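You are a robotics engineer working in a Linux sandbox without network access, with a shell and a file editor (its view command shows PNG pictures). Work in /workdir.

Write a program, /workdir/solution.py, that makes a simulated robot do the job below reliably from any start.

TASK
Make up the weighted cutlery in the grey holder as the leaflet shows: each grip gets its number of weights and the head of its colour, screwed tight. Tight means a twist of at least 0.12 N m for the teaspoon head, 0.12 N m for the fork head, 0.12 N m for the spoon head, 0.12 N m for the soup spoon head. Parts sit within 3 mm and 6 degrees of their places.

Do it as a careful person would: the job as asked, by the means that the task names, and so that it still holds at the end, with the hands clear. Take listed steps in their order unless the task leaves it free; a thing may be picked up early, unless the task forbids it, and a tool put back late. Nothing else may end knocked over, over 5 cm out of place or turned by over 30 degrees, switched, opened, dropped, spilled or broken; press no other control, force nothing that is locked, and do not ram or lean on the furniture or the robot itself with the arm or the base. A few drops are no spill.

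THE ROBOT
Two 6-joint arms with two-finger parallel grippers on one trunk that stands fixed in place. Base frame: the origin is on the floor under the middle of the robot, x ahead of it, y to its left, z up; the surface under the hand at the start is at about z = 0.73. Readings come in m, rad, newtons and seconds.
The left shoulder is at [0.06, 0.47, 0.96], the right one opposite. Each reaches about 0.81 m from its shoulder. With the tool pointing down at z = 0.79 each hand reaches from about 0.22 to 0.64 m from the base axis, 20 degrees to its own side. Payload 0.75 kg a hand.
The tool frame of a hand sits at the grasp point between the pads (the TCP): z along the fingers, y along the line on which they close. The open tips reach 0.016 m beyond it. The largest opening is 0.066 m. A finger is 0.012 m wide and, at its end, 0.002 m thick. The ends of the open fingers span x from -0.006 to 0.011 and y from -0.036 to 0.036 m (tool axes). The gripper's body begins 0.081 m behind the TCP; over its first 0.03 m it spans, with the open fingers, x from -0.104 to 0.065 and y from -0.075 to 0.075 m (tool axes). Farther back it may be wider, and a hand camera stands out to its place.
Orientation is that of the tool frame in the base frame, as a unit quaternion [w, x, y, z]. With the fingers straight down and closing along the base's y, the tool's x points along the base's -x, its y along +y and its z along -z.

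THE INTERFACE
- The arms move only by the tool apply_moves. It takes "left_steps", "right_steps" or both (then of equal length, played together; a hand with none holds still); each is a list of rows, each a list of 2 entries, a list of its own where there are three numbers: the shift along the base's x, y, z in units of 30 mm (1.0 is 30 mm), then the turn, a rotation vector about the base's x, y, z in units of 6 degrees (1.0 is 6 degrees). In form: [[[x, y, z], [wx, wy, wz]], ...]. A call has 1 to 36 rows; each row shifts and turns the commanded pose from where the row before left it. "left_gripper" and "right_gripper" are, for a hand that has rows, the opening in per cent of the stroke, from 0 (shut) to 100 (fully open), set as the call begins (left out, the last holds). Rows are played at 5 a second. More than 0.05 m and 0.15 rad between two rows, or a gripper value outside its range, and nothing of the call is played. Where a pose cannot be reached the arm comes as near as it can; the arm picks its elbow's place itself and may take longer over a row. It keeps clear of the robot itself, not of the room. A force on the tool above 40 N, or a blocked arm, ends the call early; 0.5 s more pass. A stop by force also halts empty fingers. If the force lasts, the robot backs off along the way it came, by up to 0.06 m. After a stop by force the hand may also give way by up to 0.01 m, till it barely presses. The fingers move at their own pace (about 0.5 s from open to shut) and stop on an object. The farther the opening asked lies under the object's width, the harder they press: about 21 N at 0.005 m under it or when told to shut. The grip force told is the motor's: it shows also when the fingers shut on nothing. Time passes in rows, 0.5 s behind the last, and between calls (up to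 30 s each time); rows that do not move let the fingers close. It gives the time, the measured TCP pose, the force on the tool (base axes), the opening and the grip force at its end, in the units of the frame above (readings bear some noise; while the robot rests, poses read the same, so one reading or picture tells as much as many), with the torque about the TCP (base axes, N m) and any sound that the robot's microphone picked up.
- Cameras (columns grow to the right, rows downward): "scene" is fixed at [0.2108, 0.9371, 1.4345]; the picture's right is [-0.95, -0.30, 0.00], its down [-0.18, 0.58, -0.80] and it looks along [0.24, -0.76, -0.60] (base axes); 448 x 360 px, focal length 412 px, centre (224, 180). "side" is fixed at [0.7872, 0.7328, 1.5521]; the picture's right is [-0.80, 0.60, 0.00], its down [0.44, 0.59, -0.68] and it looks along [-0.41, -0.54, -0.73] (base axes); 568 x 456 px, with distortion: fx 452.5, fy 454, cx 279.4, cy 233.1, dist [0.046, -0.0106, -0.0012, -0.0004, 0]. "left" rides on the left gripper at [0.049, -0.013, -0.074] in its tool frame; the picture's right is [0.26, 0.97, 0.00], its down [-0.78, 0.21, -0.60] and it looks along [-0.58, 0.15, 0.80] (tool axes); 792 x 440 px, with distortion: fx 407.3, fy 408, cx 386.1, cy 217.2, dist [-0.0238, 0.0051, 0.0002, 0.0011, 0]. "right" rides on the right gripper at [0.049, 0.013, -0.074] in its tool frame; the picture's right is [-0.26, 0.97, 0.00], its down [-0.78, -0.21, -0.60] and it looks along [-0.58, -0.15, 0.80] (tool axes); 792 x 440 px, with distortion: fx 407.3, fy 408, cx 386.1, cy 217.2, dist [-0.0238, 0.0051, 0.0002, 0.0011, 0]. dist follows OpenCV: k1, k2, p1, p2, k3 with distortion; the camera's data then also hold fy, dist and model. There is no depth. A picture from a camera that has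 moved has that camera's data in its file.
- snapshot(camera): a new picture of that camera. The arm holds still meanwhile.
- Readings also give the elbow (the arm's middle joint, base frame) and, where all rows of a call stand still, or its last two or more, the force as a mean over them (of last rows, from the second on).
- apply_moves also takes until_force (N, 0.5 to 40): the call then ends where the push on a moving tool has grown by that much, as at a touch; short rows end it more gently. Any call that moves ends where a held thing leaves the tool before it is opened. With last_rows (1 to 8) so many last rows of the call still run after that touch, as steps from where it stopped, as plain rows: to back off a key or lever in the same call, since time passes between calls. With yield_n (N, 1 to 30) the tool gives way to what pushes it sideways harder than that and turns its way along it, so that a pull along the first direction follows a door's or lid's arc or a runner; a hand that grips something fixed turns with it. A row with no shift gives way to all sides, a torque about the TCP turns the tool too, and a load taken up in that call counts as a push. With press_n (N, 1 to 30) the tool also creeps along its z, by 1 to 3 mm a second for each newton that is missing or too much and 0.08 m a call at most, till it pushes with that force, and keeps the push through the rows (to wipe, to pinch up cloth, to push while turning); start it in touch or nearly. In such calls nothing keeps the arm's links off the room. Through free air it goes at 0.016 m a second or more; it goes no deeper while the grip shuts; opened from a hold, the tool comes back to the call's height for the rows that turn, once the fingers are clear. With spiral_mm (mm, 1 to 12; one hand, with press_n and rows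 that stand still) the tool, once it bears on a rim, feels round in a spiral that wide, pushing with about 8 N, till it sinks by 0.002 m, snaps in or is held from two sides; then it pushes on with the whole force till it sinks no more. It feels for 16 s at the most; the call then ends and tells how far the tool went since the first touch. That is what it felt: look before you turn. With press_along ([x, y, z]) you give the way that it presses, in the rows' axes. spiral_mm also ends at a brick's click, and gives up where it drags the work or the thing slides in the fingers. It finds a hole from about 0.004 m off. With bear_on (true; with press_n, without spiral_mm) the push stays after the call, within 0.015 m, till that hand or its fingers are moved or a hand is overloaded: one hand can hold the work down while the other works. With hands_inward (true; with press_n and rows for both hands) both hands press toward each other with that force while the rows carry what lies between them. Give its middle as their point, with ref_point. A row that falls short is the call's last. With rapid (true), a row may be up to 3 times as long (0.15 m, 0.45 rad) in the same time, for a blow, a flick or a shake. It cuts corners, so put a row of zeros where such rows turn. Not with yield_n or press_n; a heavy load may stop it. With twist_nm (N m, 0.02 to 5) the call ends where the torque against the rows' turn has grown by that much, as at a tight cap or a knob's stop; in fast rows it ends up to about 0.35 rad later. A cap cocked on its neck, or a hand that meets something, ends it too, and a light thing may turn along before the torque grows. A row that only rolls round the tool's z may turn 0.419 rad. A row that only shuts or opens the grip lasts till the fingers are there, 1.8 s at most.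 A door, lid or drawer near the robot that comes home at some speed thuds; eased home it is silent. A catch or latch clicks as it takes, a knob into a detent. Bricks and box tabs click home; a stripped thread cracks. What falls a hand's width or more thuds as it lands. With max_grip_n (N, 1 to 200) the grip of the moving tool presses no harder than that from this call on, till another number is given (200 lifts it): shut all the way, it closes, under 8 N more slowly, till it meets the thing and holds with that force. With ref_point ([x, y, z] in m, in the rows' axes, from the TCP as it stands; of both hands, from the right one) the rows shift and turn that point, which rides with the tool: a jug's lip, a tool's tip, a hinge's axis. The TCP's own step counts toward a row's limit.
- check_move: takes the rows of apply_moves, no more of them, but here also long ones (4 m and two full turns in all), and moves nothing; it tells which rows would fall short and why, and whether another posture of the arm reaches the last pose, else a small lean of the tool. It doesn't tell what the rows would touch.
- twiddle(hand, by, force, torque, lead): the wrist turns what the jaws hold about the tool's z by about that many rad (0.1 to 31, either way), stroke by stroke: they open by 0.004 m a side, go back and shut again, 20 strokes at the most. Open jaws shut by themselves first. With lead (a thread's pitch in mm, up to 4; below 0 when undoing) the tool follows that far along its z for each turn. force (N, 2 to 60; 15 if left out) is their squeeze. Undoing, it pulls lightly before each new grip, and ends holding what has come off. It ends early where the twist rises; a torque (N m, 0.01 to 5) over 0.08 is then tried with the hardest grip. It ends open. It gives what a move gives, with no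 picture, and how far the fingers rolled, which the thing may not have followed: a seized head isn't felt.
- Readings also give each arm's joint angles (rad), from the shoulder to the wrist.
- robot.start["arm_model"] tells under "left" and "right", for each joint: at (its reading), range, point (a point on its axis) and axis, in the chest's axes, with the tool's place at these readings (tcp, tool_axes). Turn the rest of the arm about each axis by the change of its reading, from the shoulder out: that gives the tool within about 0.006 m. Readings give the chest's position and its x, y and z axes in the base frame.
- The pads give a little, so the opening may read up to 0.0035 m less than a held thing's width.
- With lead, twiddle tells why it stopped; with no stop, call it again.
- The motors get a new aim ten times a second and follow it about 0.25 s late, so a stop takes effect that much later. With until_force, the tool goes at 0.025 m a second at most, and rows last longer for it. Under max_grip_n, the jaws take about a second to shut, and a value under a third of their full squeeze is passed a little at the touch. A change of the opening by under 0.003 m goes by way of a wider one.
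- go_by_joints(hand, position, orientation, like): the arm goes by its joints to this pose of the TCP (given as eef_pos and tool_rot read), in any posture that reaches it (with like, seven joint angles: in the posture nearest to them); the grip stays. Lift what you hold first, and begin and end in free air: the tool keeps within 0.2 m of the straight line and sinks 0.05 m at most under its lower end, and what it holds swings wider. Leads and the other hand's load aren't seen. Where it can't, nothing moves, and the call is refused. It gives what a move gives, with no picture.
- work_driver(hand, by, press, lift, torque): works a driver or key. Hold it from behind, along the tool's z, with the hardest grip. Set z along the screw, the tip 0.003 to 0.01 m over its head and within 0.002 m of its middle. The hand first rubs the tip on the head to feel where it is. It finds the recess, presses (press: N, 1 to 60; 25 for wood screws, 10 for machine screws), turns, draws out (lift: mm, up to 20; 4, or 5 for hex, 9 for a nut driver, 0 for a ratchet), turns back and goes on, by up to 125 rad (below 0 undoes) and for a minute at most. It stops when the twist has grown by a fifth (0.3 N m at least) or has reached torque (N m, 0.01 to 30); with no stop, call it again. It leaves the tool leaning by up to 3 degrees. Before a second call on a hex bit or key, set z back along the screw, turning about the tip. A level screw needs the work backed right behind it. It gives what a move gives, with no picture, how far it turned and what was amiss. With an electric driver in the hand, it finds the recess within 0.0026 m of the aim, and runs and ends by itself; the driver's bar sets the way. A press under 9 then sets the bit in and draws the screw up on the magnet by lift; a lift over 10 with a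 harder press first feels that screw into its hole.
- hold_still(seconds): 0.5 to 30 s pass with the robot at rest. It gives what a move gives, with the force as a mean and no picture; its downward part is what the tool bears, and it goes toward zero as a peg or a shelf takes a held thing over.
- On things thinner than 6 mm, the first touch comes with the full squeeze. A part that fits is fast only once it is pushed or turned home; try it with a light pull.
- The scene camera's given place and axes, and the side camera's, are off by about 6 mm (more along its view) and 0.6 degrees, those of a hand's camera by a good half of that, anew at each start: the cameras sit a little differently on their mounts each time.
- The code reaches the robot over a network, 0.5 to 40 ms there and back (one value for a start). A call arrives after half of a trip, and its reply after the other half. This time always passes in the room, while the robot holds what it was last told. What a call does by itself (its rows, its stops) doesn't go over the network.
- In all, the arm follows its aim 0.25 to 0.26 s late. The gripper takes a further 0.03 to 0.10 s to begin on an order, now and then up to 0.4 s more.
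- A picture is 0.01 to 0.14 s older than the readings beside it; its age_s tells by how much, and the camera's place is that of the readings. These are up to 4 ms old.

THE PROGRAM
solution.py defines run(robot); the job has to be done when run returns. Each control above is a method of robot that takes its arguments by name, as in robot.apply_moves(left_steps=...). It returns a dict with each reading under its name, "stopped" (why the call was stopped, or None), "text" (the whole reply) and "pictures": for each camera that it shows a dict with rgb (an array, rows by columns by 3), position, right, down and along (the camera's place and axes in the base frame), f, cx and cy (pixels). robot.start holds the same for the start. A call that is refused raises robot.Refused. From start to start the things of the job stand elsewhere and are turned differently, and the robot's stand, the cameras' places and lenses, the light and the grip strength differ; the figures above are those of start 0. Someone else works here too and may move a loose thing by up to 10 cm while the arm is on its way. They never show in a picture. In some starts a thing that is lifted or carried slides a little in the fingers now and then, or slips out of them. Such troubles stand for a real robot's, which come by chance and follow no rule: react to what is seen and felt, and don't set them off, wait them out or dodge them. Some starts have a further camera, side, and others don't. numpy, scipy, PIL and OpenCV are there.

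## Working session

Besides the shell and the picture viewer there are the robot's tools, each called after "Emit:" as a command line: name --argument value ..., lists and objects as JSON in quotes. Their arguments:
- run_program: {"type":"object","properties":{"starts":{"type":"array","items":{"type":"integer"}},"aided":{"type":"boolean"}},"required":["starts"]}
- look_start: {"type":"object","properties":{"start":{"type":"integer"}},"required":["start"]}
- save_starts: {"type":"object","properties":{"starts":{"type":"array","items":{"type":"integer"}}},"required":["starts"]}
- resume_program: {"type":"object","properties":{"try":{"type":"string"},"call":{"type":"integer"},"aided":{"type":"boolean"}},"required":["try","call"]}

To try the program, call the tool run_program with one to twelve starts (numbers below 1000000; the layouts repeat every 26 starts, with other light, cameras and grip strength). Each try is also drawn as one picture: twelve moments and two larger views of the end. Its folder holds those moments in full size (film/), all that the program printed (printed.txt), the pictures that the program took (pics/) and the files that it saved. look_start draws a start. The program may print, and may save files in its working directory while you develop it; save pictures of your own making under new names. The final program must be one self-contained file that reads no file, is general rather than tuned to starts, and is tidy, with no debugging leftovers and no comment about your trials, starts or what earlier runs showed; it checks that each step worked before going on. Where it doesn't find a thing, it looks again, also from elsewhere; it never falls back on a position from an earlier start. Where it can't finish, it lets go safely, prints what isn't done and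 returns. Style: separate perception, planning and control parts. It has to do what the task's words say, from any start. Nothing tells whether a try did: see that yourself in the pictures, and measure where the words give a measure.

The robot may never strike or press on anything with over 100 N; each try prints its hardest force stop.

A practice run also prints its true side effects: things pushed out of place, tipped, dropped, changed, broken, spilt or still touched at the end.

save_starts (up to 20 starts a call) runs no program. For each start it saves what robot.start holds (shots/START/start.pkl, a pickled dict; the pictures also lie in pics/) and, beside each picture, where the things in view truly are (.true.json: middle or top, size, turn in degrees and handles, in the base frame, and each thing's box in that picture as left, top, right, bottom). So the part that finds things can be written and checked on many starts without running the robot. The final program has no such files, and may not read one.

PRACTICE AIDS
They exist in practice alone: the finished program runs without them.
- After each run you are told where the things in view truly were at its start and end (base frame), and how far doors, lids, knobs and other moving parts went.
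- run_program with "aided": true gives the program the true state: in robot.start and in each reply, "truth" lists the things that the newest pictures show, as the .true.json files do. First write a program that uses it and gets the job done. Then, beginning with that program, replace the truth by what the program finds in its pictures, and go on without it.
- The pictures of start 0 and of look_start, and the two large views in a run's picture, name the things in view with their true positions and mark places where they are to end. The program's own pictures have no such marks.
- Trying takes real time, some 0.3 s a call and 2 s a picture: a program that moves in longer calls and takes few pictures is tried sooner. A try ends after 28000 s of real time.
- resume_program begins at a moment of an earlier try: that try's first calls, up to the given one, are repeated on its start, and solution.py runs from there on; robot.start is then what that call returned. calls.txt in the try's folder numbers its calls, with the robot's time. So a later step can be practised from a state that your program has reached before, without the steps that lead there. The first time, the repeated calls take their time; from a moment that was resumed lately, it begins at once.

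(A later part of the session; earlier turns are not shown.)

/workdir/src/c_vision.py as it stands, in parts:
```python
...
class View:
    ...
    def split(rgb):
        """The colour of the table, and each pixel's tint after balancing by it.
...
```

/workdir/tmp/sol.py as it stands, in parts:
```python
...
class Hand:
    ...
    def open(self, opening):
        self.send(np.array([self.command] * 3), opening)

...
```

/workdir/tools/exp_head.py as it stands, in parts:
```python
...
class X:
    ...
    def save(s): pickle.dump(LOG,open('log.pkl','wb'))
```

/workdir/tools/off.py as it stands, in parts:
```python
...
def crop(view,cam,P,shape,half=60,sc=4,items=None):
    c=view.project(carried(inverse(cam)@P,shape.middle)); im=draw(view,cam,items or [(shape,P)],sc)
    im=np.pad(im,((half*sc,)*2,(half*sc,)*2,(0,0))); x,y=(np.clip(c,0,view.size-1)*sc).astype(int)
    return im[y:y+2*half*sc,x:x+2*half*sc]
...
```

Emit:
run_program --starts '[1014,1015,1016,1017,1018,1019,1020,1021,1022]'

```text
start 1014: the program ran to its end; ended at 2181 s after 1096 calls; force stops 0; side effects: none; picture: runs/030_start1014/film.png
truly, at the start (base frame, m): cutlery grip middle [0.384, 0.183, 0.784], turned -23.0 degrees; grip weight middle [0.443, -0.228, 0.74], turned -121.0 degrees; cutlery grip middle [0.412, 0.318, 0.784], turned -119.0 degrees; grip weight middle [0.543, 0.236, 0.74], turned 174.0 degrees; grip weight middle [0.664, -0.188, 0.74], turned 42.0 degrees; cutlery grip middle [0.367, 0.127, 0.784], turned 34.0 degrees; grip weight middle [0.318, 0.426, 0.74], turned -53.0 degrees; grip weight middle [0.388, -0.041, 0.74], turned -118.0 degrees; grip weight middle [0.472, 0.529, 0.74], turned 69.0 degrees; cutlery grip middle [0.657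, 0.439, 0.784], turned -129.0 degrees; grip weight middle [0.576, -0.228, 0.74], turned 152.0 degrees; grip weight middle [0.579, 0.275, 0.74], turned 40.0 degrees; grip weight middle [0.278, -0.163, 0.74], turned 180.0 degrees; grip weight middle [0.583, 0.157, 0.74], turned 173.0 degrees; teaspoon head middle [0.356, 0.03, 0.781], turned -52.0 degrees; fork head middle [0.561, 0.035, 0.799], turned -84.0 degrees
truly, at the end (base frame, m): cutlery grip middle [0.47, 0.224, 0.792], turned 88.0 degrees; grip weight middle [0.469, 0.027, 0.814], turned -147.0 degrees; cutlery grip middle [0.47, 0.158, 0.792], turned 178.0 degrees; grip weight middle [0.469, 0.092, 0.754], turned -119.0 degrees; grip weight middle [0.469, 0.027, 0.774], turned 100.0 degrees; cutlery grip middle [0.47, 0.092, 0.792], turned -2.0 degrees; grip weight middle [0.469, 0.158, 0.754], turned -81.0 degrees; grip weight middle [0.469, 0.092, 0.794], turned -95.0 degrees; grip weight middle [0.469, 0.224, 0.754], turned 48.0 degrees; cutlery grip middle [0.47, 0.026, 0.792], turned 179.0 degrees; grip weight middle [0.469, 0.027, 0.794], turned 168.0 degrees; grip weight middle [0.469, 0.158, 0.774], turned -35.0 degrees; grip weight middle [0.469, 0.026, 0.754], turned 120.0 degrees; grip weight middle [0.469, 0.092, 0.774], turned 121.0 degrees; teaspoon head middle [0.47, 0.224, 0.883], turned -153.0 degrees; fork head middle [0.47, 0.158, 0.894], turned -16.0 degrees
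Setback: things have shifted by the blue head
Setback: things have shifted by the green head
Setback: things have shifted by the yellow head
Done.

start 1015: the program ran to its end; ended at 1626 s after 791 calls; force stops 0; side effects: none; picture: runs/030_start1015/film.png
truly, at the start (base frame, m): cutlery grip middle [0.43, 0.33, 0.784], turned 118.0 degrees; grip weight middle [0.683, -0.28, 0.74], turned -88.0 degrees; cutlery grip middle [0.347, 0.186, 0.784], turned -10.0 degrees; grip weight middle [0.575, 0.088, 0.74], turned 152.0 degrees; grip weight middle [0.456, -0.213, 0.74], turned -68.0 degrees; cutlery grip middle [0.397, 0.059, 0.784], turned -133.0 degrees; grip weight middle [0.481, 0.282, 0.74], turned -14.0 degrees; grip weight middle [0.442, -0.418, 0.74], turned -167.0 degrees; grip weight middle [0.522, 0.16, 0.74], turned 100.0 degrees; cutlery grip middle [0.455, 0.034, 0.784], turned -41.0 degrees; grip weight middle [0.401, -0.018, 0.74], turned 16.0 degrees; grip weight middle [0.639, 0.205, 0.74], turned -143.0 degrees; grip weight middle [0.586, -0.169, 0.74], turned -162.0 degrees; grip weight middle [0.638, 0.402, 0.74], turned -55.0 degrees; teaspoon head middle [0.398, -0.187, 0.781], turned -124.0 degrees; fork head middle [0.634, -0.252, 0.799], turned -90.0 degrees
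truly, at the end (base frame, m): cutlery grip middle [0.52, 0.024, 0.792], turned -1.0 degrees; grip weight middle [0.52, -0.174, 0.814], turned -79.0 degrees; cutlery grip middle [0.52, -0.042, 0.792], turned -2.0 degrees; grip weight middle [0.52, -0.109, 0.774], turned 169.0 degrees; grip weight middle [0.521, -0.174, 0.754], turned 139.0 degrees; cutlery grip middle [0.52, -0.108, 0.792], turned 180.0 degrees; grip weight middle [0.52, -0.041, 0.754], turned -156.0 degrees; grip weight middle [0.52, -0.175, 0.774], turned -122.0 degrees; grip weight middle [0.521, -0.108, 0.754], turned 32.0 degrees; cutlery grip middle [0.52, -0.174, 0.792], turned -92.0 degrees; grip weight middle [0.52, -0.109, 0.794], turned -11.0 degrees; grip weight middle [0.52, -0.042, 0.774], turned -163.0 degrees; grip weight middle [0.52, -0.174, 0.794], turned 113.0 degrees; grip weight middle [0.52, 0.023, 0.754], turned -65.0 degrees; teaspoon head middle [0.52, 0.024, 0.883], turned 15.0 degrees; fork head middle [0.52, -0.042, 0.894], turned 47.0 degrees
Setback: things have shifted by the green head
Setback: the yellow head can't be brought to its place as it is held
Setback: things have shifted by the yellow head
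Setback: things have shifted by the red head
Done.

start 1016: the program ran to its end; ended at 1690 s after 843 calls; force stops 0; side effects: none; picture: runs/030_start1016/film.png
truly, at the start (base frame, m): cutlery grip middle [0.406, 0.216, 0.784], turned -126.0 degrees; grip weight middle [0.42, -0.095, 0.74], turned 137.0 degrees; cutlery grip middle [0.494, 0.286, 0.784], turned 40.0 degrees; grip weight middle [0.601, 0.011, 0.74], turned -40.0 degrees; grip weight middle [0.58, -0.072, 0.74], turned 71.0 degrees; cutlery grip middle [0.504, 0.35, 0.784], turned 10.0 degrees; grip weight middle [0.639, 0.309, 0.74], turned -49.0 degrees; grip weight middle [0.743, -0.413, 0.74], turned -120.0 degrees; grip weight middle [0.375, 0.124, 0.74], turned -160.0 degrees; cutlery grip middle [0.601, 0.065, 0.784], turned 109.0 degrees; grip weight middle [0.339, -0.124, 0.74], turned 68.0 degrees; grip weight middle [0.563, 0.12, 0.74], turned 11.0 degrees; grip weight middle [0.368, -0.24, 0.74], turned -124.0 degrees; grip weight middle [0.437, 0.046, 0.74], turned -29.0 degrees; teaspoon head middle [0.517, -0.211, 0.781], turned -88.0 degrees; fork head middle [0.591, -0.143, 0.799], turned -93.0 degrees
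truly, at the end (base frame, m): cutlery grip middle [0.52, 0.124, 0.792], turned -91.0 degrees; grip weight middle [0.519, -0.075, 0.754], turned 164.0 degrees; cutlery grip middle [0.52, 0.058, 0.792], turned 91.0 degrees; grip weight middle [0.52, -0.008, 0.794], turned -79.0 degrees; grip weight middle [0.52, -0.009, 0.774], turned 119.0 degrees; cutlery grip middle [0.52, -0.008, 0.792], turned -90.0 degrees; grip weight middle [0.521, 0.124, 0.754], turned -32.0 degrees; grip weight middle [0.519, -0.075, 0.814], turned -31.0 degrees; grip weight middle [0.519, 0.057, 0.754], turned -166.0 degrees; cutlery grip middle [0.52, -0.074, 0.792], turned 179.0 degrees; grip weight middle [0.52, 0.058, 0.774], turned -3.0 degrees; grip weight middle [0.52, -0.009, 0.754], turned -34.0 degrees; teaspoon head middle [0.52, 0.124, 0.883], turned -29.0 degrees; fork head middle [0.52, 0.058, 0.894], turned 6.0 degrees; spoon head middle [0.52, -0.008, 0.892], turned 8.0 degrees; soup spoon head middle [0.52, -0.074, 0.888], turned -25.0 degrees
Setback: things have shifted by the blue head
Setback: things have shifted by the red head
Setback: things have shifted by the yellow head
Setback: things have shifted by the yellow head
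Done.

start 1017: the program ran to its end; ended at 1834 s after 907 calls; force stops 0; side effects: none; picture: runs/030_start1017/film.png
truly, at the start (base frame, m): cutlery grip middle [0.476, 0.356, 0.784], turned 144.0 degrees; grip weight middle [0.631, 0.047, 0.74], turned 121.0 degrees; cutlery grip middle [0.57, 0.423, 0.784], turned -64.0 degrees; grip weight middle [0.601, 0.1, 0.74], turned 133.0 degrees; grip weight middle [0.314, -0.223, 0.74], turned -137.0 degrees; cutlery grip middle [0.609, -0.02, 0.784], turned -164.0 degrees; grip weight middle [0.39, 0.056, 0.74], turned -2.0 degrees; grip weight middle [0.271, -0.208, 0.74], turned -46.0 degrees; grip weight middle [0.579, 0.31, 0.74], turned -85.0 degrees; cutlery grip middle [0.556, 0.239, 0.784], turned -24.0 degrees; grip weight middle [0.347, 0.107, 0.74], turned -17.0 degrees; grip weight middle [0.618, 0.23, 0.74], turned 168.0 degrees; grip weight middle [0.422, -0.1, 0.74], turned -77.0 degrees; grip weight middle [0.231, 0.269, 0.74], turned 118.0 degrees; teaspoon head middle [0.358, -0.133, 0.781], turned 46.0 degrees; fork head middle [0.594, -0.136, 0.799], turned -103.0 degrees
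truly, at the end (base frame, m): cutlery grip middle [0.47, 0.174, 0.792], turned 178.0 degrees; grip weight middle [0.469, 0.043, 0.794], turned 146.0 degrees; cutlery grip middle [0.47, 0.108, 0.792], turned -90.0 degrees; grip weight middle [0.47, -0.024, 0.814], turned -107.0 degrees; grip weight middle [0.47, -0.024, 0.794], turned 158.0 degrees; cutlery grip middle [0.47, 0.042, 0.792], turned -91.0 degrees; grip weight middle [0.47, 0.042, 0.774], turned -92.0 degrees; grip weight middle [0.47, -0.025, 0.774], turned -152.0 degrees; grip weight middle [0.47, 0.174, 0.754], turned 52.0 degrees; cutlery grip middle [0.47, -0.024, 0.792], turned -91.0 degrees; grip weight middle [0.47, 0.041, 0.754], turned 13.0 degrees; grip weight middle [0.469, 0.108, 0.774], turned -168.0 degrees; grip weight middle [0.47, -0.024, 0.754], turned -36.0 degrees; grip weight middle [0.47, 0.107, 0.754], turned -55.0 degrees; teaspoon head middle [0.47, 0.174, 0.883], turned -15.0 degrees; fork head middle [0.47, 0.108, 0.894], turned -7.0 degrees
Setback: the brass weight has slipped
Setback: the arm was stopped on its way
Setback: the brass weight is not where it was
Setback: the brass weight has slipped
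Setback: the arm was stopped on its way
Done.

start 1018: the program ran to its end; ended at 1804 s after 920 calls; force stops 0; side effects: none; picture: runs/030_start1018/film.png
truly, at the start (base frame, m): cutlery grip middle [0.355, 0.244, 0.784], turned 152.0 degrees; grip weight middle [0.407, 0.096, 0.74], turned 18.0 degrees; cutlery grip middle [0.385, 0.394, 0.784], turned 178.0 degrees; grip weight middle [0.671, 0.128, 0.74], turned 93.0 degrees; grip weight middle [0.4, -0.031, 0.74], turned -72.0 degrees; cutlery grip middle [0.701, 0.519, 0.784], turned -25.0 degrees; grip weight middle [0.445, 0.312, 0.74], turned 111.0 degrees; grip weight middle [0.43, -0.161, 0.74], turned 79.0 degrees; grip weight middle [0.632, 0.485, 0.74], turned -8.0 degrees; cutlery grip middle [0.426, 0.187, 0.784], turned -85.0 degrees; grip weight middle [0.536, -0.342, 0.74], turned -50.0 degrees; grip weight middle [0.519, 0.538, 0.74], turned -78.0 degrees; grip weight middle [0.586, -0.349, 0.74], turned -161.0 degrees; grip weight middle [0.579, 0.241, 0.74], turned -34.0 degrees; teaspoon head middle [0.606, 0.074, 0.781], turned -146.0 degrees; fork head middle [0.59, -0.094, 0.799], turned -91.0 degrees
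truly, at the end (base frame, m): cutlery grip middle [0.52, 0.174, 0.792], turned 178.0 degrees; grip weight middle [0.519, 0.042, 0.794], turned -38.0 degrees; cutlery grip middle [0.52, 0.108, 0.792], turned 179.0 degrees; grip weight middle [0.519, 0.041, 0.774], turned 118.0 degrees; grip weight middle [0.521, -0.024, 0.814], turned -103.0 degrees; cutlery grip middle [0.52, 0.042, 0.792], turned -92.0 degrees; grip weight middle [0.521, 0.109, 0.774], turned 126.0 degrees; grip weight middle [0.519, -0.024, 0.754], turned 55.0 degrees; grip weight middle [0.52, 0.109, 0.754], turned -7.0 degrees; cutlery grip middle [0.52, -0.024, 0.792], turned -2.0 degrees; grip weight middle [0.52, -0.023, 0.774], turned -40.0 degrees; grip weight middle [0.52, 0.174, 0.754], turned -94.0 degrees; grip weight middle [0.52, -0.023, 0.794], turned -111.0 degrees; grip weight middle [0.52, 0.042, 0.754], turned -15.0 degrees; teaspoon head middle [0.52, 0.174, 0.883], turned 21.0 degrees; fork head middle [0.52, 0.108, 0.894], turned -133.0 degrees
Setback: the red head is not where it was left
Done.

start 1019: the program ran to its end; ended at 1789 s after 885 calls; force stops 0; side effects: none; picture: runs/030_start1019/film.png
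truly, at the start (base frame, m): cutlery grip middle [0.45, 0.23, 0.784], turned 82.0 degrees; grip weight middle [0.444, -0.237, 0.74], turned -51.0 degrees; cutlery grip middle [0.443, 0.312, 0.784], turned -126.0 degrees; grip weight middle [0.27, 0.078, 0.74], turned -176.0 degrees; grip weight middle [0.669, -0.131, 0.74], turned -46.0 degrees; cutlery grip middle [0.603, 0.079, 0.784], turned -126.0 degrees; grip weight middle [0.73, 0.347, 0.74], turned -86.0 degrees; grip weight middle [0.586, -0.023, 0.74], turned -66.0 degrees; grip weight middle [0.354, 0.065, 0.74], turned -166.0 degrees; cutlery grip middle [0.35, 0.305, 0.784], turned -117.0 degrees; grip weight middle [0.433, -0.051, 0.74], turned -22.0 degrees; grip weight middle [0.574, 0.326, 0.74], turned 32.0 degrees; grip weight middle [0.586, 0.028, 0.74], turned 12.0 degrees; grip weight middle [0.581, 0.199, 0.74], turned 75.0 degrees; teaspoon head middle [0.666, 0.048, 0.781], turned -11.0 degrees; fork head middle [0.524, -0.221, 0.799], turned -86.0 degrees
truly, at the end (base frame, m): cutlery grip middle [0.52, 0.124, 0.792], turned 0.0 degrees; grip weight middle [0.52, -0.074, 0.814], turned -80.0 degrees; cutlery grip middle [0.52, 0.058, 0.792], turned -92.0 degrees; grip weight middle [0.52, -0.009, 0.754], turned 142.0 degrees; grip weight middle [0.521, -0.074, 0.794], turned 10.0 degrees; cutlery grip middle [0.52, -0.008, 0.792], turned 179.0 degrees; grip weight middle [0.52, 0.124, 0.754], turned -107.0 degrees; grip weight middle [0.521, -0.074, 0.774], turned 46.0 degrees; grip weight middle [0.52, -0.009, 0.774], turned -145.0 degrees; cutlery grip middle [0.52, -0.074, 0.792], turned 178.0 degrees; grip weight middle [0.52, -0.073, 0.754], turned -35.0 degrees; grip weight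 middle [0.521, 0.057, 0.754], turned -36.0 degrees; grip weight middle [0.52, -0.008, 0.794], turned -138.0 degrees; grip weight middle [0.52, 0.057, 0.774], turned 60.0 degrees; teaspoon head middle [0.52, 0.124, 0.883], turned 164.0 degrees; fork head middle [0.52, 0.058, 0.894], turned -107.0 degrees
Setback: things have shifted by the yellow head
Done.

start 1020: the program ran to its end; ended at 1668 s after 810 calls; force stops 0; side effects: none; picture: runs/030_start1020/film.png
truly, at the start (base frame, m): cutlery grip middle [0.397, 0.319, 0.784], turned 174.0 degrees; grip weight middle [0.666, -0.207, 0.74], turned -81.0 degrees; cutlery grip middle [0.397, 0.401, 0.784], turned -22.0 degrees; grip weight middle [0.469, 0.256, 0.74], turned 149.0 degrees; grip weight middle [0.358, -0.053, 0.74], turned 84.0 degrees; cutlery grip middle [0.333, 0.023, 0.784], turned 167.0 degrees; grip weight middle [0.543, 0.056, 0.74], turned -87.0 degrees; grip weight middle [0.339, -0.253, 0.74], turned -36.0 degrees; grip weight middle [0.54, 0.354, 0.74], turned -81.0 degrees; cutlery grip middle [0.526, 0.204, 0.784], turned 103.0 degrees; grip weight middle [0.627, -0.212, 0.74], turned 34.0 degrees; grip weight middle [0.308, 0.276, 0.74], turned -150.0 degrees; grip weight middle [0.538, -0.056, 0.74], turned 155.0 degrees; grip weight middle [0.495, 0.427, 0.74], turned -11.0 degrees; teaspoon head middle [0.389, 0.028, 0.781], turned -105.0 degrees; fork head middle [0.527, -0.186, 0.799], turned -83.0 degrees
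truly, at the end (base frame, m): cutlery grip middle [0.47, 0.124, 0.792], turned 89.0 degrees; grip weight middle [0.469, -0.074, 0.774], turned -59.0 degrees; cutlery grip middle [0.47, 0.058, 0.792], turned -91.0 degrees; grip weight middle [0.47, -0.008, 0.754], turned 132.0 degrees; grip weight middle [0.469, -0.009, 0.794], turned 100.0 degrees; cutlery grip middle [0.47, -0.008, 0.792], turned 179.0 degrees; grip weight middle [0.469, -0.008, 0.774], turned -120.0 degrees; grip weight middle [0.469, -0.074, 0.814], turned -130.0 degrees; cutlery grip middle [0.47, -0.074, 0.792], turned 88.0 degrees; grip weight middle [0.47, -0.074, 0.794], turned 56.0 degrees; grip weight middle [0.471, 0.058, 0.774], turned -153.0 degrees; grip weight middle [0.47, -0.073, 0.754], turned 159.0 degrees; teaspoon head middle [0.47, 0.124, 0.883], turned 171.0 degrees; fork head middle [0.47, 0.058, 0.894], turned -85.0 degrees; spoon head middle [0.47, -0.008, 0.892], turned -154.0 degrees; soup spoon head middle [0.47, -0.074, 0.888], turned 122.0 degrees
Setback: things have shifted by the yellow head
Done.

start 1021: the program ran to its end; ended at 1669 s after 822 calls; force stops 0; side effects: none; picture: runs/030_start1021/film.png
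truly, at the start (base frame, m): cutlery grip middle [0.401, 0.175, 0.784], turned -114.0 degrees; grip weight middle [0.422, -0.219, 0.74], turned 57.0 degrees; cutlery grip middle [0.507, 0.371, 0.784], turned 30.0 degrees; grip weight middle [0.476, 0.183, 0.74], turned 19.0 degrees; grip weight middle [0.602, -0.462, 0.74], turned -21.0 degrees; cutlery grip middle [0.519, -0.156, 0.784], turned -90.0 degrees; grip weight middle [0.554, 0.235, 0.74], turned 99.0 degrees; grip weight middle [0.39, -0.002, 0.74], turned -127.0 degrees; grip weight middle [0.381, 0.1, 0.74], turned -90.0 degrees; cutlery grip middle [0.54, 0.464, 0.784], turned 16.0 degrees; grip weight middle [0.591, 0.067, 0.74], turned 64.0 degrees; grip weight middle [0.578, -0.031, 0.74], turned -81.0 degrees; grip weight middle [0.349, -0.034, 0.74], turned -33.0 degrees; grip weight middle [0.517, 0.042, 0.74], turned -43.0 degrees; teaspoon head middle [0.657, -0.282, 0.781], turned -17.0 degrees; fork head middle [0.578, -0.179, 0.799], turned -87.0 degrees
truly, at the end (base frame, m): cutlery grip middle [0.47, 0.074, 0.792], turned -91.0 degrees; grip weight middle [0.47, -0.123, 0.794], turned 54.0 degrees; cutlery grip middle [0.47, 0.008, 0.792], turned -92.0 degrees; grip weight middle [0.469, 0.008, 0.754], turned -55.0 degrees; grip weight middle [0.47, -0.124, 0.814], turned 17.0 degrees; cutlery grip middle [0.47, -0.058, 0.792], turned -2.0 degrees; grip weight middle [0.47, 0.074, 0.754], turned 80.0 degrees; grip weight middle [0.47, -0.057, 0.794], turned -125.0 degrees; grip weight middle [0.47, 0.007, 0.774], turned -171.0 degrees; cutlery grip middle [0.47, -0.124, 0.792], turned 179.0 degrees; grip weight middle [0.47, -0.059, 0.754], turned 75.0 degrees; grip weight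 middle [0.47, -0.123, 0.774], turned 101.0 degrees; grip weight middle [0.47, -0.123, 0.754], turned -104.0 degrees; grip weight middle [0.469, -0.057, 0.774], turned -112.0 degrees; teaspoon head middle [0.47, 0.074, 0.883], turned 113.0 degrees; fork head middle [0.47, 0.008, 0.894], turned -149.0 degrees
Setback: the brass weight is not where it was
Setback: things have shifted by the yellow head
Done.

start 1022: the program ran to its end; ended at 1644 s after 799 calls; force stops 0; side effects: none; picture: runs/030_start1022/film.png
truly, at the start (base frame, m): cutlery grip middle [0.506, 0.358, 0.784], turned 97.0 degrees; grip weight middle [0.236, 0.068, 0.74], turned 32.0 degrees; cutlery grip middle [0.314, 0.46, 0.784], turned -116.0 degrees; grip weight middle [0.348, 0.151, 0.74], turned -178.0 degrees; grip weight middle [0.34, 0.238, 0.74], turned -41.0 degrees; cutlery grip middle [0.469, 0.457, 0.784], turned -107.0 degrees; grip weight middle [0.582, 0.279, 0.74], turned -92.0 degrees; grip weight middle [0.304, -0.166, 0.74], turned -26.0 degrees; grip weight middle [0.234, 0.172, 0.74], turned -124.0 degrees; cutlery grip middle [0.575, 0.36, 0.784], turned 39.0 degrees; grip weight middle [0.439, -0.056, 0.74], turned 120.0 degrees; grip weight middle [0.534, 0.273, 0.74], turned 59.0 degrees; grip weight middle [0.512, -0.234, 0.74], turned 48.0 degrees; grip weight middle [0.568, 0.611, 0.74], turned -123.0 degrees; teaspoon head middle [0.345, 0.098, 0.744], turned -96.0 degrees; fork head middle [0.569, -0.062, 0.799], turned -91.0 degrees
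truly, at the end (base frame, m): cutlery grip middle [0.47, 0.224, 0.792], turned 88.0 degrees; grip weight middle [0.47, 0.025, 0.754], turned 147.0 degrees; cutlery grip middle [0.47, 0.158, 0.792], turned -92.0 degrees; grip weight middle [0.469, 0.091, 0.794], turned -146.0 degrees; grip weight middle [0.469, 0.092, 0.754], turned 11.0 degrees; cutlery grip middle [0.47, 0.092, 0.792], turned -92.0 degrees; grip weight middle [0.469, 0.158, 0.754], turned -124.0 degrees; grip weight middle [0.47, 0.025, 0.794], turned 26.0 degrees; grip weight middle [0.469, 0.091, 0.774], turned 52.0 degrees; cutlery grip middle [0.47, 0.026, 0.792], turned -3.0 degrees; grip weight middle [0.47, 0.025, 0.774], turned 12.0 degrees; grip weight middle [0.47, 0.158, 0.774], turned -43.0 degrees; grip weight middle [0.471, 0.025, 0.814], turned 146.0 degrees; grip weight middle [0.47, 0.224, 0.754], turned -162.0 degrees; teaspoon head middle [0.47, 0.224, 0.883], turned 46.0 degrees; fork head middle [0.47, 0.158, 0.894], turned 27.0 degrees
Setback: things have shifted by the blue head
Setback: things have shifted by the green head
Done.
```

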